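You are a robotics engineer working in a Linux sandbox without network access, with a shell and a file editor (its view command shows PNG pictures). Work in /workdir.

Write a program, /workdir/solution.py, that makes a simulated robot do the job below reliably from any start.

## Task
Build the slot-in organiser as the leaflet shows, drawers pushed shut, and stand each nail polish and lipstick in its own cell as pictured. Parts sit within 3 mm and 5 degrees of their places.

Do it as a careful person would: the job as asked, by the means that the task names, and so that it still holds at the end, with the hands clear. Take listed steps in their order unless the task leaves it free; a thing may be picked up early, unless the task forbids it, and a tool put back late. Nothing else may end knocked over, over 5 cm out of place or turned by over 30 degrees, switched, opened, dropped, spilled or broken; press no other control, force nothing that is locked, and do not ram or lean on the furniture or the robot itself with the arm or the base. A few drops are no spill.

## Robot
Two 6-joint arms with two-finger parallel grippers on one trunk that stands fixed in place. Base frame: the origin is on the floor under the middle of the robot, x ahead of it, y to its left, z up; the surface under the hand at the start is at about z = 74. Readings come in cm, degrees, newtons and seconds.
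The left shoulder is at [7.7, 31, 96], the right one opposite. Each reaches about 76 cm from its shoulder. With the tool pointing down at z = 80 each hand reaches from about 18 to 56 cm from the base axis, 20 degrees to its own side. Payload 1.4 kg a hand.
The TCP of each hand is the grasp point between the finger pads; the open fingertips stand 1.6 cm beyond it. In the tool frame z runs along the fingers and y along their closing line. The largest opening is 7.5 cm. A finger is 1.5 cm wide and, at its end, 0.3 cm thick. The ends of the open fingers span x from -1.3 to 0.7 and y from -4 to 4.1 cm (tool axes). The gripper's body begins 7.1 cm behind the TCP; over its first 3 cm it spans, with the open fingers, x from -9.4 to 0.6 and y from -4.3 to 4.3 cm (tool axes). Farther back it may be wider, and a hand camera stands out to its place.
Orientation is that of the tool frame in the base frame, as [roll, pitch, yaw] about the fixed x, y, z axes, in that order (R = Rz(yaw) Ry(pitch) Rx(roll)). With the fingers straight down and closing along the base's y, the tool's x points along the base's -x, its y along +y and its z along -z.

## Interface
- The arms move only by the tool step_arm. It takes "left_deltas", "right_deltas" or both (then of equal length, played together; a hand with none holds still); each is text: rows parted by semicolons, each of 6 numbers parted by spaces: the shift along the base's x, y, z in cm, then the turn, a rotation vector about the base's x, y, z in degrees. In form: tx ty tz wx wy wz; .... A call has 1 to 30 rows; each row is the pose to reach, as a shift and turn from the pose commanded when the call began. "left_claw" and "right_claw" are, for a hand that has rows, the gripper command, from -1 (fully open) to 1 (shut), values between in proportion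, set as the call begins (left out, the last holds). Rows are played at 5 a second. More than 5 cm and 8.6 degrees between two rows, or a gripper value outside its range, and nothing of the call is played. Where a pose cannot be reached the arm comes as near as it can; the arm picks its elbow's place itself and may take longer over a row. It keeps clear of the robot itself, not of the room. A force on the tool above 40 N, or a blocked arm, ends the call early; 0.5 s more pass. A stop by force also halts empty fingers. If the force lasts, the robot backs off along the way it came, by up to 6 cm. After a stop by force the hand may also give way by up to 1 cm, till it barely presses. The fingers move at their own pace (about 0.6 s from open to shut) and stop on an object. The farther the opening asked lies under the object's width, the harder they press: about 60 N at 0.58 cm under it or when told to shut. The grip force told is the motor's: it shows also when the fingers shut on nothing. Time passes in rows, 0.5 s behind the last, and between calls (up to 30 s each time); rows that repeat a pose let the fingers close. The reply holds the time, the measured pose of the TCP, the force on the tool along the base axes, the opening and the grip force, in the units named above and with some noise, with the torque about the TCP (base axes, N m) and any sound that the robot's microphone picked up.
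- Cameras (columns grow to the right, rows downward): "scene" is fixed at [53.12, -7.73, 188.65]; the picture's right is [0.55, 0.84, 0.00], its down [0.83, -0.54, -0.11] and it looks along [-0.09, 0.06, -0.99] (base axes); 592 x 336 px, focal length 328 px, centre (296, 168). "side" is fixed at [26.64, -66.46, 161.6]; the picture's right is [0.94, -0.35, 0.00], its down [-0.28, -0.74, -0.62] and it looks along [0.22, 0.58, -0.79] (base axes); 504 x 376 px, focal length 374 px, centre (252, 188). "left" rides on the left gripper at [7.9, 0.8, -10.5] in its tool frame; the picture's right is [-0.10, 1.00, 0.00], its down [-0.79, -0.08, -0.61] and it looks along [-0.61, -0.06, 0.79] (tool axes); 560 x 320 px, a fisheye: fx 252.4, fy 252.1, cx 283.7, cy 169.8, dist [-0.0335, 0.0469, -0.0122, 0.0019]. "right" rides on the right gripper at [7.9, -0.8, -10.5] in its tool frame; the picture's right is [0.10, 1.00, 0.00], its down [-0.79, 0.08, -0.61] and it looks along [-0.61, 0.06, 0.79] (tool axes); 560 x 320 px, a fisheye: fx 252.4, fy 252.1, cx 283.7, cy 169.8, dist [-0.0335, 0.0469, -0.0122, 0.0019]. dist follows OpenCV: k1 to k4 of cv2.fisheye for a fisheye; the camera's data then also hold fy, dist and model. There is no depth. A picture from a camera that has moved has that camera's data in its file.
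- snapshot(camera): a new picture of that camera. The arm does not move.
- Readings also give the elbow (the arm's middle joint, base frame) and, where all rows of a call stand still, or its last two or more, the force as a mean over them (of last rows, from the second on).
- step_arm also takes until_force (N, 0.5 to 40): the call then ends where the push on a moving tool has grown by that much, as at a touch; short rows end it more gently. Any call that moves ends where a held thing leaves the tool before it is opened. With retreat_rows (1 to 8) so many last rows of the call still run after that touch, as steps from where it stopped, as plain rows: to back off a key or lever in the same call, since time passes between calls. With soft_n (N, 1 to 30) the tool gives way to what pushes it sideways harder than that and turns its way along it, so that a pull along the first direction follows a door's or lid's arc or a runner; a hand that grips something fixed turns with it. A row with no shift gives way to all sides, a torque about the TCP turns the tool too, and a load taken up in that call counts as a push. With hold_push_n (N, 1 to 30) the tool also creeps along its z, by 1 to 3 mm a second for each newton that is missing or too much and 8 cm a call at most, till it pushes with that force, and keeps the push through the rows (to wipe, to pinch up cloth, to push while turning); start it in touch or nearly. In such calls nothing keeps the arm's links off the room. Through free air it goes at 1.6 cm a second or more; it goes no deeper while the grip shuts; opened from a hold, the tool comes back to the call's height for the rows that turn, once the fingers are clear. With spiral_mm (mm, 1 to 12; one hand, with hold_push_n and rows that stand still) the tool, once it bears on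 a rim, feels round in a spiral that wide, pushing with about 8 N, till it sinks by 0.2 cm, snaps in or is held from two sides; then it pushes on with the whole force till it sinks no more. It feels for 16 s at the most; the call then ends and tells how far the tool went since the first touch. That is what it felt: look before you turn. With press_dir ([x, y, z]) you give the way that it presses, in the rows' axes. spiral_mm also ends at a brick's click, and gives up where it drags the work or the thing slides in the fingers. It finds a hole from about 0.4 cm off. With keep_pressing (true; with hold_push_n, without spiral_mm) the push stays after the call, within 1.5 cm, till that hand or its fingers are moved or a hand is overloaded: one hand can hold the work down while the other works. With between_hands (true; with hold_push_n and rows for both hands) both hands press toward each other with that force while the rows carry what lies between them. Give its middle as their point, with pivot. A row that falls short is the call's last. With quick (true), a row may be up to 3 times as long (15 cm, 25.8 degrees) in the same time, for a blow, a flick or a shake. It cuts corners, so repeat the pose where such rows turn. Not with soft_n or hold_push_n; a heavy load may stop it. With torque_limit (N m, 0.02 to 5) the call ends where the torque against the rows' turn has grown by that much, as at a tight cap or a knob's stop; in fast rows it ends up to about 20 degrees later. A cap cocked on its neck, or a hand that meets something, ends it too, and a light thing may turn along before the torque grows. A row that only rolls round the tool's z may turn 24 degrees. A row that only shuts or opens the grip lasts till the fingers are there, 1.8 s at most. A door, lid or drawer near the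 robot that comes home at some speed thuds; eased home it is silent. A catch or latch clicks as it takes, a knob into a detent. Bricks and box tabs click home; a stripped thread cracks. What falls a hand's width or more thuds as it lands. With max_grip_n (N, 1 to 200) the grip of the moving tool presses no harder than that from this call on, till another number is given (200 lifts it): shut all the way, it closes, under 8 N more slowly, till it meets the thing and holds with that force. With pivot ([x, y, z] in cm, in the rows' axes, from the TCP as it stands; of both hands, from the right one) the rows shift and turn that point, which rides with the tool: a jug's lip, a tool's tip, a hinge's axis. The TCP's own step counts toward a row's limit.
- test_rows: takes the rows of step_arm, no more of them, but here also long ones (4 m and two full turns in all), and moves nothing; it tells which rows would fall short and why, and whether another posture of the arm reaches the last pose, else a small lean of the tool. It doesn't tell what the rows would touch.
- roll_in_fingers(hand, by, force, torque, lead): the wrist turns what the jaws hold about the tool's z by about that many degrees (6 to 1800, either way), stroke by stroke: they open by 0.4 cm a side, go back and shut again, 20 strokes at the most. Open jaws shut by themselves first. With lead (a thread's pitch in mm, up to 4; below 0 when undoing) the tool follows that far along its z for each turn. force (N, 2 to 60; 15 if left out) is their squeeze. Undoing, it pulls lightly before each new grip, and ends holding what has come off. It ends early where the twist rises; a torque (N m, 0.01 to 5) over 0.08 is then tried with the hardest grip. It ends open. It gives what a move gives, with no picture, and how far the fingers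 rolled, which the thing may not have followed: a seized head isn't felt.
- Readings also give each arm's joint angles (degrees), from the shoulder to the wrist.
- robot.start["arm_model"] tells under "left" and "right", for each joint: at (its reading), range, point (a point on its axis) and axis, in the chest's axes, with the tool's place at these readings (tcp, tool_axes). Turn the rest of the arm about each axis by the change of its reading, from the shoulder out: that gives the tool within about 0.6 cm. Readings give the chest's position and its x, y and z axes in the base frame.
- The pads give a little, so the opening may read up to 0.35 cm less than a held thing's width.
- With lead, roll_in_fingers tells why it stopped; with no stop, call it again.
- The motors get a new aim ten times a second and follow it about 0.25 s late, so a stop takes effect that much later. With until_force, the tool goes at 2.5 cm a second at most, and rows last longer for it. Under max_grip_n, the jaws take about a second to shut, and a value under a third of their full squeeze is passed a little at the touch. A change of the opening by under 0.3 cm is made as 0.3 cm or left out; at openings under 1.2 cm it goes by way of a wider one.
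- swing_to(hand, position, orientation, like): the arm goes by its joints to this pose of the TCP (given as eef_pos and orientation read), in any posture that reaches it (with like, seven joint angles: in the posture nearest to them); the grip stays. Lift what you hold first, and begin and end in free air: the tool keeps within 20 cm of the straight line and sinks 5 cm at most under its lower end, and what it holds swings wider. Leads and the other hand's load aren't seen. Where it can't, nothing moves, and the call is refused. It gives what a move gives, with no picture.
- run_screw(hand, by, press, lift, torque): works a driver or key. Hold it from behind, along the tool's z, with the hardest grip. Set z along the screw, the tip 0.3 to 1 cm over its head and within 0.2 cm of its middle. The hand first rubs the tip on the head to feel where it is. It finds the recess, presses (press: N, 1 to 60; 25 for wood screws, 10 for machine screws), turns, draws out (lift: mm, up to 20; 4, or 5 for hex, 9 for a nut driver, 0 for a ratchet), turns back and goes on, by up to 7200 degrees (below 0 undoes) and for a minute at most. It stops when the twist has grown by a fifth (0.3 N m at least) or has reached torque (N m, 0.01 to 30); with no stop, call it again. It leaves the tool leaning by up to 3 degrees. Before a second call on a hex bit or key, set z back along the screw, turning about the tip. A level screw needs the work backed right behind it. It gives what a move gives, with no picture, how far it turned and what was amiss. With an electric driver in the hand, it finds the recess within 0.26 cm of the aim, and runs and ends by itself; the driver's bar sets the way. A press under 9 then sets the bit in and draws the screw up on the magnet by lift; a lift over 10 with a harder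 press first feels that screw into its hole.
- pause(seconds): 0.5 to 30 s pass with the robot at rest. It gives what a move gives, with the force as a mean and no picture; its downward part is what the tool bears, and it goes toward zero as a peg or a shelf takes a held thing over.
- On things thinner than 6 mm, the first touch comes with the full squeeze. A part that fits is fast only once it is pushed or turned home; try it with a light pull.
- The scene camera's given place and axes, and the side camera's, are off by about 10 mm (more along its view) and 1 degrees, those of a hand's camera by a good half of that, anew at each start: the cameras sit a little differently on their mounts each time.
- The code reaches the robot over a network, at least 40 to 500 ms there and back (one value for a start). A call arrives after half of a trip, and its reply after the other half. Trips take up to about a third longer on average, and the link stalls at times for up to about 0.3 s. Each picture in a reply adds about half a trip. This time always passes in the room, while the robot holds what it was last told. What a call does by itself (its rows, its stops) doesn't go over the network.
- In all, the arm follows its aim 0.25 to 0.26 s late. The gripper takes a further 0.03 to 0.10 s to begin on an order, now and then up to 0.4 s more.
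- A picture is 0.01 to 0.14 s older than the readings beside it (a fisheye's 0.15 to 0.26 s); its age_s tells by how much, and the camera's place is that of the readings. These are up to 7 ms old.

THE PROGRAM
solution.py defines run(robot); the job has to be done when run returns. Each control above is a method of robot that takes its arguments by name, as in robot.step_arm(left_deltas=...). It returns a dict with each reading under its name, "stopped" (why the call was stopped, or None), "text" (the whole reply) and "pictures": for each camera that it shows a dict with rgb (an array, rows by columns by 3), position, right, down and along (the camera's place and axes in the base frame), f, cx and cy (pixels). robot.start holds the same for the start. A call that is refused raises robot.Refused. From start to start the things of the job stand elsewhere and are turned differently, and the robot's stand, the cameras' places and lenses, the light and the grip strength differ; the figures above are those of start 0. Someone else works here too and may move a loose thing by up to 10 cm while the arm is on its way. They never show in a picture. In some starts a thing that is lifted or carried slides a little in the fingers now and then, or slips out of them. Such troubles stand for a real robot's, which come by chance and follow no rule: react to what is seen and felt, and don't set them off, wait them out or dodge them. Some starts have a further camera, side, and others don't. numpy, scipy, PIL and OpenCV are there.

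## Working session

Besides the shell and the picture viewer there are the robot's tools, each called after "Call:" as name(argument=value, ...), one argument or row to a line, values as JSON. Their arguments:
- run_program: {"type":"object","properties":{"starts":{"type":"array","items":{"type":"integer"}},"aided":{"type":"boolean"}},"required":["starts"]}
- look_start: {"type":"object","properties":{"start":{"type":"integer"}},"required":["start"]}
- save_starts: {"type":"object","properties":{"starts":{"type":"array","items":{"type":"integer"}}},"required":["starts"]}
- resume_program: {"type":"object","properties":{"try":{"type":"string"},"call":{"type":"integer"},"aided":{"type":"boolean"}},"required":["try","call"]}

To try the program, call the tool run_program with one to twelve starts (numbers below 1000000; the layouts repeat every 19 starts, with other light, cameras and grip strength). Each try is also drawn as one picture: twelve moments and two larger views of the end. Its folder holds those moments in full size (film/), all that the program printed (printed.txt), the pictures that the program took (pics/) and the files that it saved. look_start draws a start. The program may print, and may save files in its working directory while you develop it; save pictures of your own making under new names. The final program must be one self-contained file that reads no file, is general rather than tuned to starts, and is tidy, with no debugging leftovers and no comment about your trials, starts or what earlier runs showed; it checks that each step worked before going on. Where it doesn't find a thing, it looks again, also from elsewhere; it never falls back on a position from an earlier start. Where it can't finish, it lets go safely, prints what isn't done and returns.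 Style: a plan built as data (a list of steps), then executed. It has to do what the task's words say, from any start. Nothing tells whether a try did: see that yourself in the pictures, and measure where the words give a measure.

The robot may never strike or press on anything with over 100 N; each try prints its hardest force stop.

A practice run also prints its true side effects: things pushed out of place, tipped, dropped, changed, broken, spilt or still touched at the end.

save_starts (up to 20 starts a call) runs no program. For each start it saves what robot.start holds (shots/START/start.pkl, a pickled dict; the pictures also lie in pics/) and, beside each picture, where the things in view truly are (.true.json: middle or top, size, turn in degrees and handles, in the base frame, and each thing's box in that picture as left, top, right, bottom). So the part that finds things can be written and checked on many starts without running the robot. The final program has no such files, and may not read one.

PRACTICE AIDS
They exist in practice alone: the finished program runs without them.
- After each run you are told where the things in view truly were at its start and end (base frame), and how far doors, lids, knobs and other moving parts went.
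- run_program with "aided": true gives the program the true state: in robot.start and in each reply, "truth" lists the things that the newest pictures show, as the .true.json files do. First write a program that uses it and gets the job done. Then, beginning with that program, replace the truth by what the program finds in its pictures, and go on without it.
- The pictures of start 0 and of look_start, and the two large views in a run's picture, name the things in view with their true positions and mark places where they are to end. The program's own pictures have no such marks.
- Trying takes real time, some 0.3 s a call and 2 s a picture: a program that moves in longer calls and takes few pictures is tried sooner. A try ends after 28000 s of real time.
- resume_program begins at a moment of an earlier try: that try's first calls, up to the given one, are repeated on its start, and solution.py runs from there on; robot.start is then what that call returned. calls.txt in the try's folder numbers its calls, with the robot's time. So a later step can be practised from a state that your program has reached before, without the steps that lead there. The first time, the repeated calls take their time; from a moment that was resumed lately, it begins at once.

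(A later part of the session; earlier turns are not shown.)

```bash
cd /workdir; cat src/70_grasp.py src/82_handling.py
```

```text
# ----------------------------------------------------------------------------------------------
# Ways to hold each kind of part
# ----------------------------------------------------------------------------------------------


def grasp(at, yaw=0.0, lean=0.0, slant=0.0):
    """The tool's pose with the fingertips at a pose. At yaw 0 the fingers close along y; they lean in the plane
    of their pads and slant out of it."""
    return at @ turn(z=yaw) @ turn(x=slant) @ turn(y=lean) @ DOWN @ shift(z=-TIP)


def spot(point, facing=(0, 0, 0), cost=0.0):
    """A place for the fingertips, with its cost: the hand comes down along its z and closes along its y."""
    return pose(point, rot(facing)), cost


class Grasps:
    """The grasps of one kind of part at some spots; turns are those that leave the part alike. Fingers that slant turn
    the part as they shut, which may press its far edge down by no more than the dip. Grounded fingertips stand on
    their spot with their lowest corner."""

    def __init__(self, shape, spots, width, opening, slant=0, turns=(0,), ease=1.0, dip=np.inf, grounded=False, apart=5):
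        self.width, self.opening = width, opening
        bulk, fingers = (hand_balls(opening)[(hand_balls(opening)[:, 3] > 1) == big] for big in (True, False))
        rows = [(at @ shift(z=0.65 * grounded * abs(math.sin(lean * RAD))), flip, lean, cost + (lean / 18) ** 2)
                for at, cost in spots for flip in (0, 180)[:1 + (len(turns) < 3)] for lean in range(-40, 41, apart)]
        rows = [row for row in rows if gaps_to_boxes(moved(grasp(*row[:3]), bulk), np.eye(4), shape.boxes).min() > 0.6]
        slants = np.linspace(-slant, slant, 9 if slant else 1)
        self.spots, self.costs = np.array([row[0] for row in rows]), np.array([row[3] for row in rows])
        self.held = np.array([grasp(*row[:3]) for row in rows])
        self.taken = np.array([[grasp(*row[:3], angle) for angle in slants] for row in rows])
        gaps = [[gaps_to_boxes(moved(T, fingers), np.eye(4), shape.boxes).min() for T in row] for row in self.taken]
        dips = np.array([[-apply(T @ inv(held), corners(shape.hull))[:, 2].min() for T in row]
                         for held, row in zip(self.held, self.taken)])
        self.slant_costs = np.where(dips > dip, np.inf, (slants / 7) ** 2 / ease + 6 * ramp(np.array(gaps), 0.1, -0.4))
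        self.turns = np.array([turn(z=angle) for angle in turns])


def along_top(xs, z):
    return [spot((x, 0, z), cost=0.15 * abs(x)) for x in xs]


def flat_rescues(shape, xs, turns=(0,)):
    """A flat part is pinched across its height from either face, or by its faces from below or at an end."""
    length, thick, height = np.ptp(shape.hull, axis=0)
    edges = [spot((x, side * deep, height / 2), (90 * side, 0, 0), cost + 0.2 * (length / 2 - abs(x)))
             for x in xs for side in (-1, 1) for deep, cost in ((thick / 2, 1), (thick / 2 + 0.7, 0))]
    faces = [spot((x, 0, 1.1), (0, 180, 0)) for x in xs]
    faces += [spot((side * (length / 2 - 0.9), 0, height / 2), (0, 90 * side, 0)) for side in (-1, 1)]
    return [Grasps(shape, edges, height, min(OPEN, height + 1.6), 0, turns, grounded=True, apart=8),
            Grasps(shape, faces, thick, thick + 1.6, 12, turns, apart=10)]


def round_rescue(shape, heights, width, beyond):
    """A bottle is pinched from the side, with the fingertips a little beyond its axis."""
    spots = [spot((-side * beyond, 0, z), (0, 90 * side, 0)) for z in heights for side in (-1, 1)]
    return Grasps(shape, spots, width, width + 1.1, 0, range(0, 360, 10), grounded=True, apart=10)


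# The base is held by the lip outside a groove, with one finger in that groove.
LIPS = [spot((x, 5.04, GROOVE_FLOOR), cost=0.1 * abs(x)) for x in (-6, 0, 6)]
LIPS += [spot((x, y, GROOVE_FLOOR), (0, 0, 90), 0.6) for x in (-10.24, 10.24) for y in (-2.5, 1)]
BOTH_WAYS, ALL_ROUND = (0, 180), range(0, 360, 15)
GRASPS = {
    BACK: Grasps(BACK, along_top((-6, -3, 0, 3, 6), 4.0), 0.6, 3.0, 12, BOTH_WAYS),
    SIDE: Grasps(SIDE, along_top((-2.5, 0, 1.2), 4.0), 0.6, 3.0, 12),
    LONG: Grasps(LONG, along_top((-6.5, -2.2, 2.2, 6.5), 1.8), 0.4, 2.5, 12, BOTH_WAYS),
    SHORT: Grasps(SHORT, along_top((-2.1, 2.1), 1.9), 0.4, 2.5, 12, BOTH_WAYS),
    DECK: Grasps(DECK, [spot((x, -4.3, 1.7), cost=0.4 * abs(x)) for x in (-2.2, 0, 2.2)], 0.8, 3.2, 36, ease=6, dip=1.7),
    DRAWER: Grasps(DRAWER, [spot((0, -3.17, 3.15))], 0.3, 2.8, 24, ease=3, dip=1.7),
    BASE: Grasps(BASE, LIPS, 1.6, 2.4, 8, grounded=True),
    RACK: Grasps(RACK, [spot((0, RAILS["middle divider"][2], TRAY_FLOOR))], 1.4, 3.0, 16),
    **{SHAPES[name]: Grasps(SHAPES[name], along_top([0], 5.8), 1.48, 3.6, 0, ALL_ROUND) for name in POLISHES},
    **{SHAPES[name]: Grasps(SHAPES[name], along_top([0], 5.2), 2.2, 4.0, 0, ALL_ROUND) for name in LIPSTICKS}}

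# Further grasps for parts that have fallen; they do not serve at the part's place.
RESCUES = {
    BACK: flat_rescues(BACK, (-7.5, -4, 0, 4, 7.5), BOTH_WAYS), SIDE: flat_rescues(SIDE, (-3.8, 2.2)),
    LONG: flat_rescues(LONG, (-7.5, -2.2, 2.2, 7.5), BOTH_WAYS), SHORT: flat_rescues(SHORT, (-3.2, 3.2), BOTH_WAYS),
    DECK: [], DRAWER: [],
    **{SHAPES[name]: [round_rescue(SHAPES[name], [1.8], 3.06, 0.6), round_rescue(SHAPES[name], [6.4], 1.48, 0.6)]
       for name in POLISHES},
    **{SHAPES[name]: [round_rescue(SHAPES[name], [1.4, 5.6], 2.2, 0.6)] for name in LIPSTICKS}}

# How far a planned pose keeps from the limits of reach: if there is a choice, as a rule, and at a pinch.
AMPLE, SPARE, BARELY = 2.2, 0.7, 0.1

# A way to carry a part: the arm, the grasp, and the part's turn and the slant as it is taken and its turn as it is set.
Hold = collections.namedtuple("Hold", "cost arm ways index take slant give")


def strain(arm, poses, lift=0.0, margin=SPARE):
    """How much it costs an arm to be at true poses, and above them by a lift; infinite where it cannot."""
    slack = arm.slack(arm.reading(poses))
    if lift:
        slack = np.minimum(slack, arm.slack(arm.reading(shift(z=lift) @ poses)))
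    lowest = (poses[..., 2, :3] @ BULK[:, :3].T - BULK[:, 3]).min(-1) + poses[..., 2, 3]
    return np.where((slack > margin) & (lowest > TABLE), 2.0 / np.maximum(slack - margin + SPARE, SPARE) ** 2, np.inf)


def taking(arm, ways, T, margin=SPARE):
    """The costs of taking a part that stands at one pose or many, by turn, grasp and slant."""
    poses = T[..., None, None, None, :, :] @ (ways.turns[:, None, None] @ ways.taken)
    return 2 * strain(arm, poses, 2, min(margin, 2.0)) + ways.slant_costs


def giving(arm, ways, frames, courses, margin=SPARE):
    """The costs of bringing a part along the easiest of some courses (lists of offsets from one frame or many), by
    turn and grasp."""
    frames, held = frames[..., None, None, :, :], ways.turns[:, None] @ ways.held
    costs = [np.max([strain(arm, frames @ (at @ held), 0, margin) for at in course], 0) for course in courses]
    return 4 * np.min(costs, 0)


def shyness(thing, grips):
    """A cost for grips that are like those with which a thing was missed."""
    return sum(5 * ramp(np.einsum("...ij,ij->...", grips[..., :3, :3], grip[:3, :3]), 2.85, 3) for grip in thing.missed)


def crowding(world, costs, poses, opening, but):
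    """Adds to finite costs for a hand that comes close to other things; infinite where it touches them."""
    costs, finite = costs.copy(), np.isfinite(costs)
    if finite.any():
        balls = hand_balls(opening)
        fingers, bulk = (world.room(poses[finite], balls[(balls[:, 3] > 1.5) == big], but) for big in (False, True))
        gap = np.minimum(fingers, bulk)
        costs[finite] += np.where(gap > 0.1, 0.8 / np.maximum(gap, 0.1) + 5 * ramp(bulk, 1.8, 0), np.inf)
    return costs


def cheapest(arm, ways, take, give):
    """The hold with the least sum of the costs of taking and giving."""
    total = take.min((0, 2)) + give.min(0) + ways.costs
    index = np.argmin(total)
    turned, slant = np.unravel_index(np.argmin(take[:, index]), take[:, index].shape)
    return Hold(total[index], arm, ways, index, ways.turns[turned], slant, ways.turns[np.argmin(give[:, index])])


def best_of(holds):
    return min((hold for hold in holds if np.isfinite(hold.cost)), key=lambda hold: hold.cost, default=None)


def choose(world, thing, frame, courses, but=(), margin=SPARE):
    """The best way to carry a thing from where it stands along a course in a frame, or None."""
    ways, holds, but = GRASPS[thing.shape], [], [thing, *but]
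    grips = ways.turns[:, None, None] @ ways.taken
    for arm in world.arms:
        take = taking(arm, ways, thing.T, margin) + shyness(thing, grips)
        give = giving(arm, ways, frame, courses, margin)
        rough = take.min((0, 2)) + give.min(0) + ways.costs
        idle = np.argsort(rough)[min(40, np.isfinite(rough).sum()):]
        take[:, idle], give[:, idle] = np.inf, np.inf
        for back in (0, 4):
            take = crowding(world, take, thing.T @ grips @ shift(z=-back), ways.opening, but)
        for at in (courses[0][0], courses[0][-1]):
            give = crowding(world, give, frame @ at @ ways.turns[:, None] @ ways.held, ways.width + 1.2, but)
        holds.append(cheapest(arm, ways, take, give))
    return best_of(holds)


def choose_rescue(world, thing, T, but=()):
    """The best way to take up a thing that lies at a pose, or None. The fingertips may end on what it lies on."""
    holds = []
    for arm, ways in itertools.product(world.arms, [GRASPS[thing.shape]] + RESCUES[thing.shape]):
        grips = ways.turns[:, None, None] @ ways.taken
        take = taking(arm, ways, T, 2 * BARELY) + shyness(thing, grips) + 4 * (1 + (T @ grips)[..., 2, 2])
        for back in (0.35, 3, 6):
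            take = crowding(world, take, T @ grips @ shift(z=-back), ways.opening, [thing, *but])
        holds.append(cheapest(arm, ways, take, np.zeros((1, len(ways.costs)))))
    return best_of(holds)


# ----------------------------------------------------------------------------------------------
# Taking, dragging and setting down
# ----------------------------------------------------------------------------------------------

LIFTED = [[shift(z=2), np.eye(4)]]


class Lost(Failed):
    """A thing is not where it was taken to be."""

    def __init__(self, thing):
        super().__init__(f"the {thing.name} is not where it was")
        self.thing = thing


def company(world, *things):
    """These things, what carries them, and their neighbours."""
    group = list(things) + world.near(things[-1].centre, 7)
    for thing in group:
        if isinstance(thing.on, Thing):
            group.append(thing.on)
    return list(dict.fromkeys(group))


def behold(world, arms, *things):
    """Looks at things and their neighbours; the things have to show."""
    sight = world.look(arms, company(world, *things)).adopt()
    for thing in reversed(things):
        if not sight.sure(thing, pieces=8):
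            raise Lost(thing)
    return sight


def hover(world, arm, thing, at):
    """Brings a hand to a pose given in a thing's axes, by sight."""
    for _ in range(3):
        if arm.slack(arm.reading(thing.T @ at)) < 0:
            raise NoWay(f"the {thing.name} is just out of reach")
        world.glide(arm, [thing.T @ at])
        behold(world, [arm], thing)
        if apart(arm.T, thing.T @ at)[0] < 0.6:
            break


def reach_for(world, arm, thing, ways, grip, up=UP, press=0.0, shut=0.0):
    """Brings the open fingers round a thing from one of its sides, to a grip, both given in its axes; presses them down
    with so many newtons and shuts them. Gives the hand's pose before they shut."""
    top = (corners(thing.shape.hull) @ up).max()
    if thing.shape is RACK:
        top = TRAY_FLOOR + (3 if world["middle divider"].on is thing else RAIL)
    closing = unit(grip[:3, 1] - up * (grip[:3, 1] @ up))
    back = unit(closing * (grip[:3, 2] @ closing) - grip[:3, 2])
    depth = (top - apply(grip, TIP * UP) @ up + 0.5) / (back @ up) + 0.3
    make_room(world, arm, [thing.T @ grip])
    approach(world, arm, shift(z=1.5) @ thing.T @ pose((depth + 2.5) * back) @ grip)
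    thing.unsettle(STANDING)
    behold(world, [arm], thing)
    world.grip(arm, ways.opening)
    for aside in (0, 0.2, -0.2):
        hover(world, arm, thing, pose(depth * back + aside * closing) @ grip)
        poses = [thing.T @ pose(far * back + aside * closing) @ grip for far in (depth - 0.6, 0)]
        above = thing.T[:3, :3] @ up
        world.move(arm, poses, 0.6, push=-press * above, spot=TIP * UP)
        before = arm.T
        if (arm.read - arm.aim)[:3, 3] @ above < 0.45:
            world.grip(arm, shut)
            if -min(0.45, ways.width * 0.6) < arm.opening - ways.width < 0.35 + 0.8 * abs(grip[:3, 1] @ up):
                return before
            world.grip(arm, ways.opening)
        world.move(arm, [pose(thing.T[:3, :3] @ back * depth) @ arm.T])
        thing.unsettle(STANDING)
        thing.spread = np.maximum(thing.spread, LEANING * (thing.on is world["rack"]))
    thing.missed.append(grip)
    raise Failed(f"the fingers did not shut on the {thing.name}")


def seize(world, thing, hold):
    """Shuts a hand on a thing, which it then holds."""
    arm, ways = hold.arm, hold.ways
    grip, at = hold.take @ ways.taken[hold.index, hold.slant], ways.spots[hold.index]
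    press = 1.5 * (thing.upset and ways is not GRASPS[thing.shape])
    before = reach_for(world, arm, thing, ways, grip, (hold.take @ at)[:3, 2], press)
    miss = offset(thing.T @ grip, before) * (1, 0, 1, 0, 1, 0)
    thing.put(arm, inv(ways.held[hold.index] @ step(miss)), IN_HAND, at, ways)
    arm.holds = thing


def pick(world, thing, hold):
    """Takes a thing and draws it clear of what it stood on or in."""
    seated = thing.rides_on(world["base"])
    seize(world, thing, hold)
    if seated:
        withdraw(world, hold.arm)
    else:
        world.move(hold.arm, [pose(0.9 * ((thing.T @ thing.pivot)[:3, 2] + UP)) @ hold.arm.T], 0.5)


def slipped(arm):
    """Whether what a hand is taken to hold has left its fingers."""
    return arm.holds is not None and arm.opening < arm.holds.ways.width * 0.4


def seat_of(world, thing):
    parent, at = PLACES[thing.name]
    return world[parent].T @ at


def way_out(thing):
    return np.array([0, -1.0, 0]) if thing.shape is DRAWER else UP


def withdraw(world, arm):
    """Draws a held part straight out of its place, to where its strokes begin."""
    thing, seat = arm.holds, seat_of(world, arm.holds)
    back = np.abs(way_out(thing)) * (variants(thing.shape)[0][0].at - inv(seat) @ thing.T)[:3, 3]
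    world.move(arm, [pose(seat[:3, :3] @ back) @ arm.T], 0.5)


def let_go(world, arm, on, at, spread):
    """Opens the fingers round what they hold, which now rests at a pose on something, and draws them back."""
    thing, ways, arm.holds = arm.holds, arm.holds.ways, None
    thing.put(on, at, spread)
    world.grip(arm, ways.width + 1.2)
    world.move(arm, [drawn_back(arm.T)], 0.8)


def drawn_back(T):
    return shift(z=0.7) @ T @ shift(z=-3.3)


def parking_spots(world, thing):
    """Free places for a part on the table or on the tray, the best first, with their costs. The spot at which it is held
    faces up."""
    stance = resting_on(thing, pose(R=thing.pivot[:3, :3].T))
    outline = apply(stance, corners(thing.shape.hull))[:, :2]
    margin = 0.9 if tilt_of(stance) < 1 else 3.0
    low, high = outline.min(0) - margin, outline.max(0) + margin
    radius = min(2.5, (high - low).min() / 2)
    marks = [np.linspace(a + radius, b - radius, math.ceil((b - a - 2 * radius) / 4 - 1e-6) + 1) for a, b in zip(low, high)]
    feet = np.array([(x, y, 1, radius) for x, y in itertools.product(*marks)])
    yaws = [0] if isinstance(thing.shape, Round) and tilt_of(stance) < 1 else range(0, 360, 30)
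    spots = np.array([flat(x, y, z, yaw) for x in range(26, 66, 2) for y in range(-70, 70, 2)
                      for z in [world.floor((x, y, TABLE))] for yaw in yaws])
    balls, tray = np.vstack([moved(T, feet) for T in spots]), world["tray"]
    gaps = [gaps_to_boxes(balls, other.T, other.shape.hull[None]) for other in world.known() + world.fixtures
            if other not in (thing, tray) and not other.held]
    kept = world.kept_free[world.kept_free[:, 2] - world.kept_free[:, 3] < TABLE + 9.5]
    gaps += [cKDTree(kept[kept[:, 3].round() == size, :2]).query(balls[:, :2])[0] - radius - max(1, size - 1)
             for size in np.unique(kept[:, 3].round())] + [world.on_table(balls) - 3.5]
    inside = (tray.shape.hull[1, :2] - np.abs(apply(inv(tray.T), balls[:, :3])[:, :2])).min(1)
    gaps += [4 * (np.where(balls[:, 2] > TABLE + 1.25, inside, -inside) - radius)]
    gap = np.min(gaps, 0).reshape(len(spots), -1).min(1)
    spots, gap = spots[gap > 1], gap[gap > 1]
    costs = 6 / gap + 0.04 * np.linalg.norm(spots[:, :3, 3] - thing.centre, axis=1)
    best = np.argsort(costs)[:1500]
    return spots[best] @ stance, costs[best]


def onward(world, thing, spots):
    """The costs of carrying a part on from each of some places to where it belongs."""
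    ways, goal = GRASPS[thing.shape], world.site @ place_on_base(thing.name)
    costs = [giving(arm, ways, spots, LIFTED).min(1) + giving(arm, ways, goal, stations(thing.shape)).min(0) + ways.costs
             for arm in world.arms]
    return np.minimum(np.min(costs, (0, 2)), 12 + 0.2 * np.linalg.norm(spots[:, :3, 3] - goal[:3, 3], axis=1))


def park(world, thing):
    """Sets a part down at a free place from which it can be taken to where it belongs."""
    if thing.upset:
        take_up(world, thing)
    ways, (spots, costs) = thing.ways, parking_spots(world, thing)
    costs += onward(world, thing, spots)
    if thing.held:
        poses = spots[:, None] @ ways.turns @ inv(thing.at)
        now = crowding(world, strain(thing.on, poses, 2), poses, ways.width + 1.2, [thing])
        spots, costs = spots @ ways.turns[now.argmin(1)], costs + now.min(1)
    else:
        costs += np.min([giving(arm, ways, spots, LIFTED).min(1) + taking(arm, ways, thing.T).min((0, 2)) + ways.costs
                         for arm in world.arms], (0, 2))
    for T in spots[np.argsort(costs)[:min(8, np.isfinite(costs).sum())]]:
        hold = None if thing.held else choose(world, thing, T, LIFTED)
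        if hold:
            pick(world, thing, hold)
        if thing.held:
            return set_down(world, thing.on, T @ hold.give if hold else T)
    raise Failed(f"no free place for the {thing.name}")


def set_down(world, arm, T):
    thing = arm.holds
    approach(world, arm, shift(z=2) @ T @ inv(thing.at))
    world.look([arm], company(world, thing)).adopt()
    world.move(arm, [shift(z=0.4) @ T @ inv(thing.at)], 0.6)
    world.move(arm, [T @ inv(thing.at)], 0.15, push=-1.5 * UP)
    world.relax(arm)
    thing.upset = tilt_of(T) > 1
    let_go(world, arm, None, levelled(thing.T, T, thing.middle), ROUGH / 2)
    behold(world, [arm], thing)


def in_the_way(world, balls, margin=1.0):
    return [thing for thing in world.small() if gaps_to_boxes(balls, thing.T, thing.shape.hull[None]).min() < margin]


def clear(world, balls, but=()):
    """Parks the bottles and drawers that stand among some balls."""
    kept, world.kept_free = world.kept_free, np.vstack([world.kept_free, balls])
    try:
        for thing in in_the_way(world, balls):
            if thing not in but:
                park(world, thing)
    finally:
        world.kept_free = kept


def glide_path(start, goal, via=None, long_way=False):
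    """Poses on the table from one to another: straight, or by a point at which all the turning is done."""
    angle = wrap(yaw_of(goal) - yaw_of(start))
    angle -= long_way * math.copysign(360, angle)
    marks = [np.r_[start[:2, 3], 0], np.r_[goal[:2, 3], angle]]
    if via is not None:
        marks[1:1] = [np.r_[via, 0], np.r_[via, angle]]
    rows = [marks[0]]
    for a, b in zip(marks, marks[1:]):
        rows += list(np.linspace(a, b, math.ceil(np.linalg.norm((b - a) / (2.5, 2.5, 12))) + 1)[1:])
    return np.array([flat(x, y, TABLE, yaw_of(start) + yaw) for x, y, yaw in rows])


def drags(world, thing, path, crowded):
    """The cheapest series of grips that drag a thing along a path: their cost, and for each the arm, the grip and
    the poses."""
    ways, but = GRASPS[thing.shape], [thing, world["middle divider"]] + world.small()
    grips = ways.taken.reshape(-1, 4, 4)
    fixed = (ways.costs[:, None] + ways.slant_costs).ravel() + shyness(thing, grips)
    poses = path[:, None] @ grips
    costs = np.array([strain(arm, poses, 1.5) + fixed for arm in world.arms])
    if crowded:
        costs[costs > np.sort(costs, axis=2)[:, :, 150:151]] = np.inf
        costs = np.array([crowding(world, each, shift(z=0.9) @ poses, ways.opening, but) for each in costs])
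    plans = {len(path) - 1: (0.0, [])}
    for first in reversed(range(len(path) - 1)):
        worst, plans[first] = np.maximum.accumulate(costs[:, first:], axis=1), (np.inf, [])
        for last in range(first + 1, len(path)):
            side, k = np.unravel_index(np.argmin(worst[:, last - first]), worst[:, 0].shape)
            cost = 3 + worst[side, last - first, k] + plans[last][0]
            if cost < plans[first][0]:
                plans[first] = (cost, [(world.arms[side], grips[k], path[first:last + 1])] + plans[last][1])
    return plans[0]


def drag(world, thing, arm, grip, path, pull):
    """Pinches a lip or a rail of a thing and slides it along a path, pulling with so many newtons."""
    riders = [other for other in world.small() if world.floor(other.centre) > TABLE and thing.shape is RACK
              and (np.abs(apply(inv(thing.T), other.centre)[:2]) < thing.shape.hull[1, :2]).all()]
    swept = [moved(T, thing.balls) for T in path]
    hand = np.vstack([moved(T @ grip @ shift(z=-back), hand_balls(OPEN / 2)) for T in path for back in (0, 3)])
    first = len(hand) // len(path)
    clear(world, np.vstack(swept + [hand]), but=set(riders) - set(in_the_way(world, hand[:first], 0.5)))
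    riders = [other for other in riders if other.T[2, 3] > TABLE + 0.25]
    press, shut = (3.5, GRASPS[RACK].width - 0.22) if thing.shape is RACK else (1.0, 0.0)
    reach_for(world, arm, thing, thing.ways, grip, UP, press, shut)
    before, held = thing.T, inv(arm.T) @ thing.T
    way = pull * unit(path[-1][:3, 3] - path[0][:3, 3])
    try:
        world.move(arm, [T @ inv(held) for T in path[1:]], 0.9, 3.5, push=way - press * UP, spot=TIP * UP)
    finally:
        now = arm.T @ held
        thing.put(None, flat(*now[:2, 3], TABLE, yaw_of(now)), ROUGH / 2)
        for other in riders:
            other.put(None, thing.T @ inv(before) @ other.T, ROUGH / 2)
        world.relax(arm)
        world.grip(arm, thing.ways.opening)
        world.move(arm, [arm.within_reach(shift(z=1.5) @ arm.T @ shift(z=-4))])
    behold(world, [arm], thing)
```

```bash
cd /workdir; cat src/85_steps.py
```

```text
# ----------------------------------------------------------------------------------------------
# The steps of the job
# ----------------------------------------------------------------------------------------------

# Room for the organiser, and in front of it for the drawers to go in.
WORK_ROOM = np.array([(x, y, 2, 3.0) for x in np.linspace(-10, 10, 7) for y in np.linspace(-15, 5, 7)])


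KNOB = shift(0, -5.2, 2.0)

# How far the lower corners of a part may be seen from their places: along x and y, and upward.
LEEWAY = {**{shape: (0.35, 0.4, 0.3) for shape in (BACK, SIDE, DECK, LONG, SHORT)}, DRAWER: (0.6, 1, 0.6),
          **{SHAPES[name]: (0.26, 0.26, 0.6) for name in POLISHES + LIPSTICKS}}


def carrying(world, racks, sites, course_of, margin):
    """The cost of carrying the remaining parts to their places, for each place of the rack and of the organiser."""
    costs = np.zeros((len(racks), len(sites)))
    for name in ["deck", *RAILS, *DRAWERS]:
        thing, by_arm = world[name], []
        if thing.rides_on(world["base"]):
            continue
        starts = racks @ thing.at if thing.on is world["rack"] else thing.T[None]
        for arm in world.arms:
            take = taking(arm, thing.ways, starts, margin).min((1, 3)) + thing.ways.costs
            give = giving(arm, thing.ways, sites @ place_on_base(name), course_of(thing.shape), margin).min(1)
            by_arm.append(((np.minimum(take, 10) if name in DRAWERS or thing.upset else take)[:, None] + give).min(-1))
        costs += np.minimum(*by_arm) / 2
    return costs


def free_sites(world, racks):
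    """Places for the organiser beside the trays, with their costs; a base that carries parts stays where it is."""
    base = world["base"]
    if any(thing.on is base for thing in world.known()):
        return base.T[None], np.zeros(1)
    sites = np.array([base.T] + [flat(x, y, TABLE, yaw) for x in np.arange(33, 52, 1.5) for y in range(-28, 13, 2)
                                 for yaw in range(-135, -44, 15)])
    rim = np.array([(x, y, 0.5, 0.1) for x in np.linspace(-10.7, 10.7, 7) for y in np.linspace(-5.8, 5.8, 4)])
    points = np.array([moved(T, rim) for T in sites])
    blocks = [(T, RACK.hull) for T in racks[[1, -1]]] + [(other.T, other.shape.hull) for other in world.trays() + world.fixtures]
    gap = np.min([gaps_to_boxes(points.reshape(-1, 4), T, hull[None]).reshape(len(sites), -1).min(1) for T, hull in blocks], 0)
    free = (gap > 1.5) & (world.on_table(points).min(1) > 1.5) & (sites[:, 0, 1] > 0.6)
    return sites[free], 4 / gap[free] + [0.7 * len(in_the_way(world, moved(T, WORK_ROOM))) for T in sites[free]]


def choose_site(world):
    """Decides where the organiser is to stand and how far the rack is to be drawn near, so that every part can be
    carried straight to its place."""
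    rack = world["rack"]
    racks = np.array([rack.T] + [world.rack_home @ shift(y=-pull) for pull in np.arange(0, 18, 1.5)])
    racks = racks[world.on_table(racks[:, :3, 3]) > 6]
    pulls = np.array([apart(rack.T, T)[0] for T in racks])
    sites, costs = free_sites(world, racks)
    costs = costs + np.where(pulls > 0.1, 2 + 0.2 * pulls, 0)[:, None]
    for margin in (AMPLE, (AMPLE + SPARE) / 2, SPARE):
        best = np.argsort((costs + carrying(world, racks, sites, stations, margin)).min(0))[:40]
        total = costs[:, best] + carrying(world, racks, sites[best], courses, margin)
        if np.isfinite(total).any():
            near, site = np.unravel_index(np.argmin(total), total.shape)
            world.site, world.rack_near = sites[best[site]], racks[near]
            swept = [moved(T, rack.balls) for T in racks[:max(near, 1) + 1]]
            world.kept_free = np.vstack([moved(world.site, WORK_ROOM)] + swept)
            return
    raise Failed("there is no place for the organiser that the hands can reach")


def slide(world, thing, goal, pull, within, vias=(None,)):
    """Drags a thing over the table till it is within so many cm and degrees of a goal."""
    fixed = [thing] + world.small() + [other for other in world.known() if other.on is thing]
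    fixed += world.fixtures * (thing.shape is RACK)
    for _ in range(5):
        if (np.array(apart(thing.T, goal)) < within).all():
            return
        paths = [glide_path(thing.T, goal, via, long_way) for via in vias for long_way in (False, True)[:len(vias)]]
        rooms = [world.room(shift(z=0.2) @ path, thing.balls + (0, 0, 0.5, 0), fixed) for path in paths]
        ranked = [(drags(world, thing, path, False)[0] + 0.1 * len(path) + 0.7 * len(in_the_way(
            world, np.vstack([moved(T, thing.balls) for T in path]))), k)
                  for k, (path, room) in enumerate(zip(paths, rooms)) if room.min() > min(0.6, room[0] - 0.2, room[-1] - 0.2)]
        plans = (drags(world, thing, paths[k], True) for _, k in sorted(ranked)[:6])
        plan = next((plan for cost, plan in plans if np.isfinite(cost)), None)
        if not plan:
            raise Failed(f"the {thing.name} cannot be dragged to its place")
        drag(world, thing, *plan[0], pull)
    raise Failed(f"the {thing.name} does not follow the hand")


def set_base(world, base):
    """Drags the base to the site, and clears the room round it."""
    x, y = world.site[:2, 3]
    vias = [None, base.T[:2, 3]] + [(x + dx, y + dy) for dx in (0, 3, 7) for dy in (-5, 0, 5)]
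    slide(world, base, world.site, 2.0, (1.3, 5), vias)
    world.site = base.T
    clear(world, moved(base.T, WORK_ROOM))


def draw_near(world, rack):
    slide(world, rack, world.rack_near, 5.5, (1.3, 6))


def put_back(world, rack):
    far = apart(rack.T, world.rack_home)[0]
    if far > 3:
        slide(world, rack, blend(world.rack_home, rack.T, 1.5 / far), 5.5, (1.5, 10))


def take(world, thing):
    """Takes a thing, if it can in a grasp that also serves at its place, or else moves what hinders that."""
    carry = functools.partial(choose, world, thing, seat_of(world, thing), courses(thing.shape))
    hold = carry() or thing not in world.small() and carry(margin=BARELY)
    if hold:
        return pick(world, thing, hold)
    if thing.upset:
        return take_up(world, thing)
    hold = carry(but=world.small())
    if hold:
        there = moved(seat_of(world, thing) @ hold.give @ hold.ways.held[hold.index], hand_balls(hold.ways.opening))
        clear(world, np.vstack([hand_at(thing.T, hold), there]), but=[thing])
    elif thing in world.small():
        park(world, thing)
    else:
        choose_site(world)
        set_base(world, world["base"])
        draw_near(world, world["rack"])


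def stroke_choices(world, thing):
    """The lists of strokes, with the turn of a held part, that the arm can play; those with the most room first."""
    ways, seat, choices = thing.ways, seat_of(world, thing), []
    for strokes, turned in itertools.product(variants(thing.shape), ways.turns if ways is GRASPS[thing.shape] else ()):
        poses = np.array([seat @ stroke.at @ turned @ inv(thing.at) for stroke in strokes])
        cost = crowding(world, 3 * strain(thing.on, poses, margin=BARELY), poses, ways.width + 1.2, [thing]).max()
        lever = np.linalg.norm(apply(turned, thing.pivot[:3, 3])[:2] - np.array(strokes[2].spot)[:2])
        choices.append((cost + 0.05 * lever, strokes, turned))
    choices = sorted((choice for choice in choices if np.isfinite(choice[0])), key=lambda choice: choice[0])
    return [choice[1:] for choice in choices if np.allclose(choice[2], choices[0][2])]


def fetch(world, thing):
    """Gets a thing into a grasp that serves at its place. Gives the strokes and the turn to try there."""
    for _ in range(9):
        choices = thing.held and stroke_choices(world, thing)
        if choices:
            thing.attempts += 1
            return choices[(thing.attempts - 1) % len(choices)]
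        if not thing.held:
            take(world, thing)
        elif thing.name in RAILS or thing.ways is not GRASPS[thing.shape]:
            hand_over(world, thing)
        else:
            park(world, thing)
    raise Failed(f"the {thing.name} cannot be carried to its place")


def work_in(world, arm, seat, turned, stroke):
    """Plays one stroke."""
    thing, shake, push = arm.holds, np.array(stroke.shake, float), np.array(stroke.push, float)
    to_tool = turned @ inv(thing.at)
    start = inv(seat) @ arm.true(arm.aim) @ inv(to_tool)
    rows = np.arange(1, stroke.rows + 1)
    lead = stroke.rows if not shake.any() else max(4, stroke.rows // 2)
    swings = shake * np.sin(2 * math.pi * rows[:, None] / (11, 9, 5, 5, 6, 12)) * ramp(stroke.rows - rows, 0, 2)[:, None]
    poses = [blend(start, stroke.at, min(1, row / lead)) @ about(stroke.spot, swing[3:]) @ pose(swing[:3])
             for row, swing in zip(rows, swings)]
    nudges = min(0.8, 0.5 * np.linalg.norm(push)) * unit(np.diff(swings[:, :3], axis=0, prepend=0).round(3))
    world.play(arm, [arm.reading(seat @ T @ to_tool) for T in poses], seat[:3, :3] @ push,
               apply(inv(to_tool), stroke.spot), rest=1, nudges=nudges @ seat[:3, :3].T)
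    spot = apply(inv(seat) @ thing.T @ inv(turned), stroke.spot)
    lag, leeway = apply(stroke.at, stroke.spot) - spot, 1.0 + np.linalg.norm(arm.sent[:3, 3] - arm.aim[:3, 3] - arm.trim)
    if spot[2] > stroke.under or np.linalg.norm(lag) > leeway or (lag * np.sign(push)).max() > 0.9:
        raise Failed(f"the {thing.name} did not slip in")


def broadside(world, thing):
    """The direction from which a flat part shows best in its place."""
    return seat_of(world, thing)[:3, 1] if thing.name in RAILS else None


def watch(world, arm, thing, spare):
    """Brings the other hand's camera to bear on the held part and its place, if there is room for it."""
    other, across = world.other(arm), broadside(world, thing)
    points = np.vstack([top_points(thing), apply(seat_of(world, thing), corners(thing.shape.hull)[1::2] + 0.1 * UP)])
    try:
        return [arm, look_from(world, [other], points, far=24, height=40, across=across, spare=spare)]
    except NoWay:
        return [arm]


def misfit(thing, T):
    """How far a part is from a pose, in units of its leeway. A bottle gets more of it with each attempt."""
    feet, leeway = corners(thing.shape.hull)[::2], np.array(LEEWAY[thing.shape])
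    if isinstance(thing.shape, Round):
        feet, leeway = np.zeros((1, 3)), leeway + 0.12 * max(0, thing.attempts - 2) * (1 - UP)
    miss = apply(inv(T) @ thing.T, feet) - feet
    return (np.c_[np.abs(miss[:, :2]), miss[:, 2]] / leeway).max()


def confirm(world, eyes, thing):
    """Makes sure that a part which was let go sits in its place; looks again from elsewhere before it tells
    otherwise."""
    base, parent, at, trouble = world["base"], thing.on, thing.unchecked, Lost(thing)
    for height in [None] * bool(eyes) + [55, 35]:
        if height:
            eyes = [look_from(world, world.arms, top_points(thing), height=height, across=broadside(world, thing))]
        base.spread = np.maximum(base.spread, STANDING)
        thing.spread = STANDING if isinstance(thing.shape, Round) else LET_GO
        if world.look(eyes, company(world, thing, parent)).adopt().sure(thing, 10):
            trouble = Failed(f"the {thing.name} does not sit in its place") if misfit(thing, parent.T @ at) > 1 else None
            if not trouble:
                break
    thing.unchecked = None
    if trouble:
        raise trouble
    thing.put(parent, thing.at if isinstance(thing.shape, Round) else at, SEATED)


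def line_up(world, eyes, thing, at):
    """Brings a held part to a pose over its place, by sight."""
    for _ in range(3):
        world.glide(thing.on, [seat_of(world, thing) @ at @ inv(thing.at)], 0.6, 2)
        behold(world, eyes, thing, world[PLACES[thing.name][0]])
        miss = offset(seat_of(world, thing) @ at, thing.T)
        if np.linalg.norm(miss[:3] * (1, 1, 0.6)) < 0.25 and np.linalg.norm(miss[3:]) < 1.5:
            break


def centre_bottle(world, eyes, thing, turned, strokes):
    """Looks at a held bottle that stands on the floor of its cell, and sets it down anew till it is in the middle."""
    arm, bias = thing.on, np.zeros(3)
    for count in range(4):
        for stroke in strokes if count else ():
            work_in(world, arm, seat_of(world, thing) @ pose(bias), turned, stroke)
        world.relax(arm)
        felt = offset(seat_of(world, thing), thing.T)[:3]
        thing.at, thing.spread = inv(arm.T) @ shift(z=-felt[2]) @ thing.T, ON_FLOOR
        if not world.look(eyes, company(world, thing, world["deck"])).adopt().sure(world["deck"]):
            raise Lost(world["deck"])
        if np.linalg.norm(offset(seat_of(world, thing), thing.T)[:2]) < 0.14 + 0.02 * count:
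            return
        bias -= 0.7 * felt * (1, 1, 0)


def resting_at(thing, parent, at):
    """The pose on another part at which a part will rest that is let go near a pose on it."""
    now = inv(parent.T) @ thing.T
    return levelled(now, at, np.zeros(3)) if isinstance(thing.shape, Round) else now


def fit_in(world, thing):
    """Fetches a part, works it into its place and lets go of it there."""
    parent, base = world[PLACES[thing.name][0]], world["base"]
    if thing.unchecked is not None:
        return confirm(world, [], thing)
    strokes, turned = fetch(world, thing)
    arm = thing.on
    first, last = (seat_of(world, thing) @ strokes[k].at @ turned @ inv(thing.at) for k in (0, -1))
    make_room(world, arm, [first, last])
    approach(world, arm, shift(z=0.4 + way_out(thing)[2]) @ first)
    eyes, at = watch(world, arm, thing, [first, last, drawn_back(last)]), PLACES[thing.name][1] @ strokes[-1].at @ turned
    base.spread = np.maximum(base.spread, STANDING)
    behold(world, eyes, thing, parent)
    line_up(world, eyes, thing, strokes[0].at @ turned)
    try:
        for stroke in strokes[1:]:
            work_in(world, arm, seat_of(world, thing), turned, stroke)
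        base.spread = np.maximum(base.spread, STANDING)
        if isinstance(thing.shape, Round):
            centre_bottle(world, eyes, thing, turned, strokes[1:])
        elif world.look(eyes, company(world, thing, parent)).adopt().sure(parent):
            world.relax(arm)
        else:
            raise Lost(parent)
        if misfit(thing, parent.T @ at) > 1:
            raise Failed(f"the {thing.name} did not go home")
    except Failed:
        if not slipped(arm):
            thing.spread = IN_HAND
            world.relax(arm)
            withdraw(world, arm)
        raise
    thing.unchecked = at
    let_go(world, arm, parent, resting_at(thing, parent, at), LET_GO)
    confirm(world, eyes, thing)


def stand_back(world):
    for arm in world.arms:
        rest(world, arm)


def push_shut(world, drawer):
    """Pushes a drawer home by its knob, with the tips of the shut fingers."""
    base, ways = world["base"], []
    for arm, yaw, lean, slant in itertools.product(world.arms, (0, 180), range(-30, 31, 10), (22, 28, 34)):
        tips = grasp(KNOB, yaw, lean, -slant if yaw else slant)
        poses = np.array([drawer.T @ shift(y=-1.5) @ tips, seat_of(world, drawer) @ tips])
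        cost = crowding(world, strain(arm, poses, 3), poses, 0.0, [drawer]).max()
        ways.append((cost + (lean / 18) ** 2 + 0.03 * apart(arm.T, poses[0])[0] + 0.01 * apart(arm.T, poses[0])[1], arm, tips))
    cost, arm, tips = min(ways, key=lambda way: way[0])
    if not np.isfinite(cost):
        raise Failed(f"the knob of the {drawer.name} is out of reach")
    make_room(world, arm, [drawer.T @ shift(y=-2.5) @ tips, seat_of(world, drawer) @ tips])
    approach(world, arm, drawer.T @ shift(0, -2.5, 4) @ tips)
    base.spread, drawer.spread = np.maximum(base.spread, STANDING), RUNNING
    behold(world, [arm], base)
    world.grip(arm, 0)
    for push in (0.5, 1.2, 2.0):
        world.glide(arm, [drawer.T @ shift(y=-1.2) @ tips])
        world.look([arm], company(world, base, drawer)).adopt()
        seat = seat_of(world, drawer)
        world.move(arm, [seat @ shift(y=0.15) @ tips], 0.3, rest=4, push=push * seat[:3, 1], spot=TIP * UP)
        drawer.at, base.spread = PLACES[drawer.name][1], np.maximum(base.spread, STANDING)
        try:
            behold(world, [arm], base)
        finally:
            gap = max(0.0, -offset(seat_of(world, drawer), arm.T @ inv(tips))[1])
            world.move(arm, [seat @ shift(0, -2.5 - gap, 1) @ tips], 0.6)
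        drawer.put(base, PLACES[drawer.name][1] @ shift(y=-gap), SEATED)
        if gap < 0.15:
            return rest(world, arm)
    raise Failed(f"the {drawer.name} does not shut")
```

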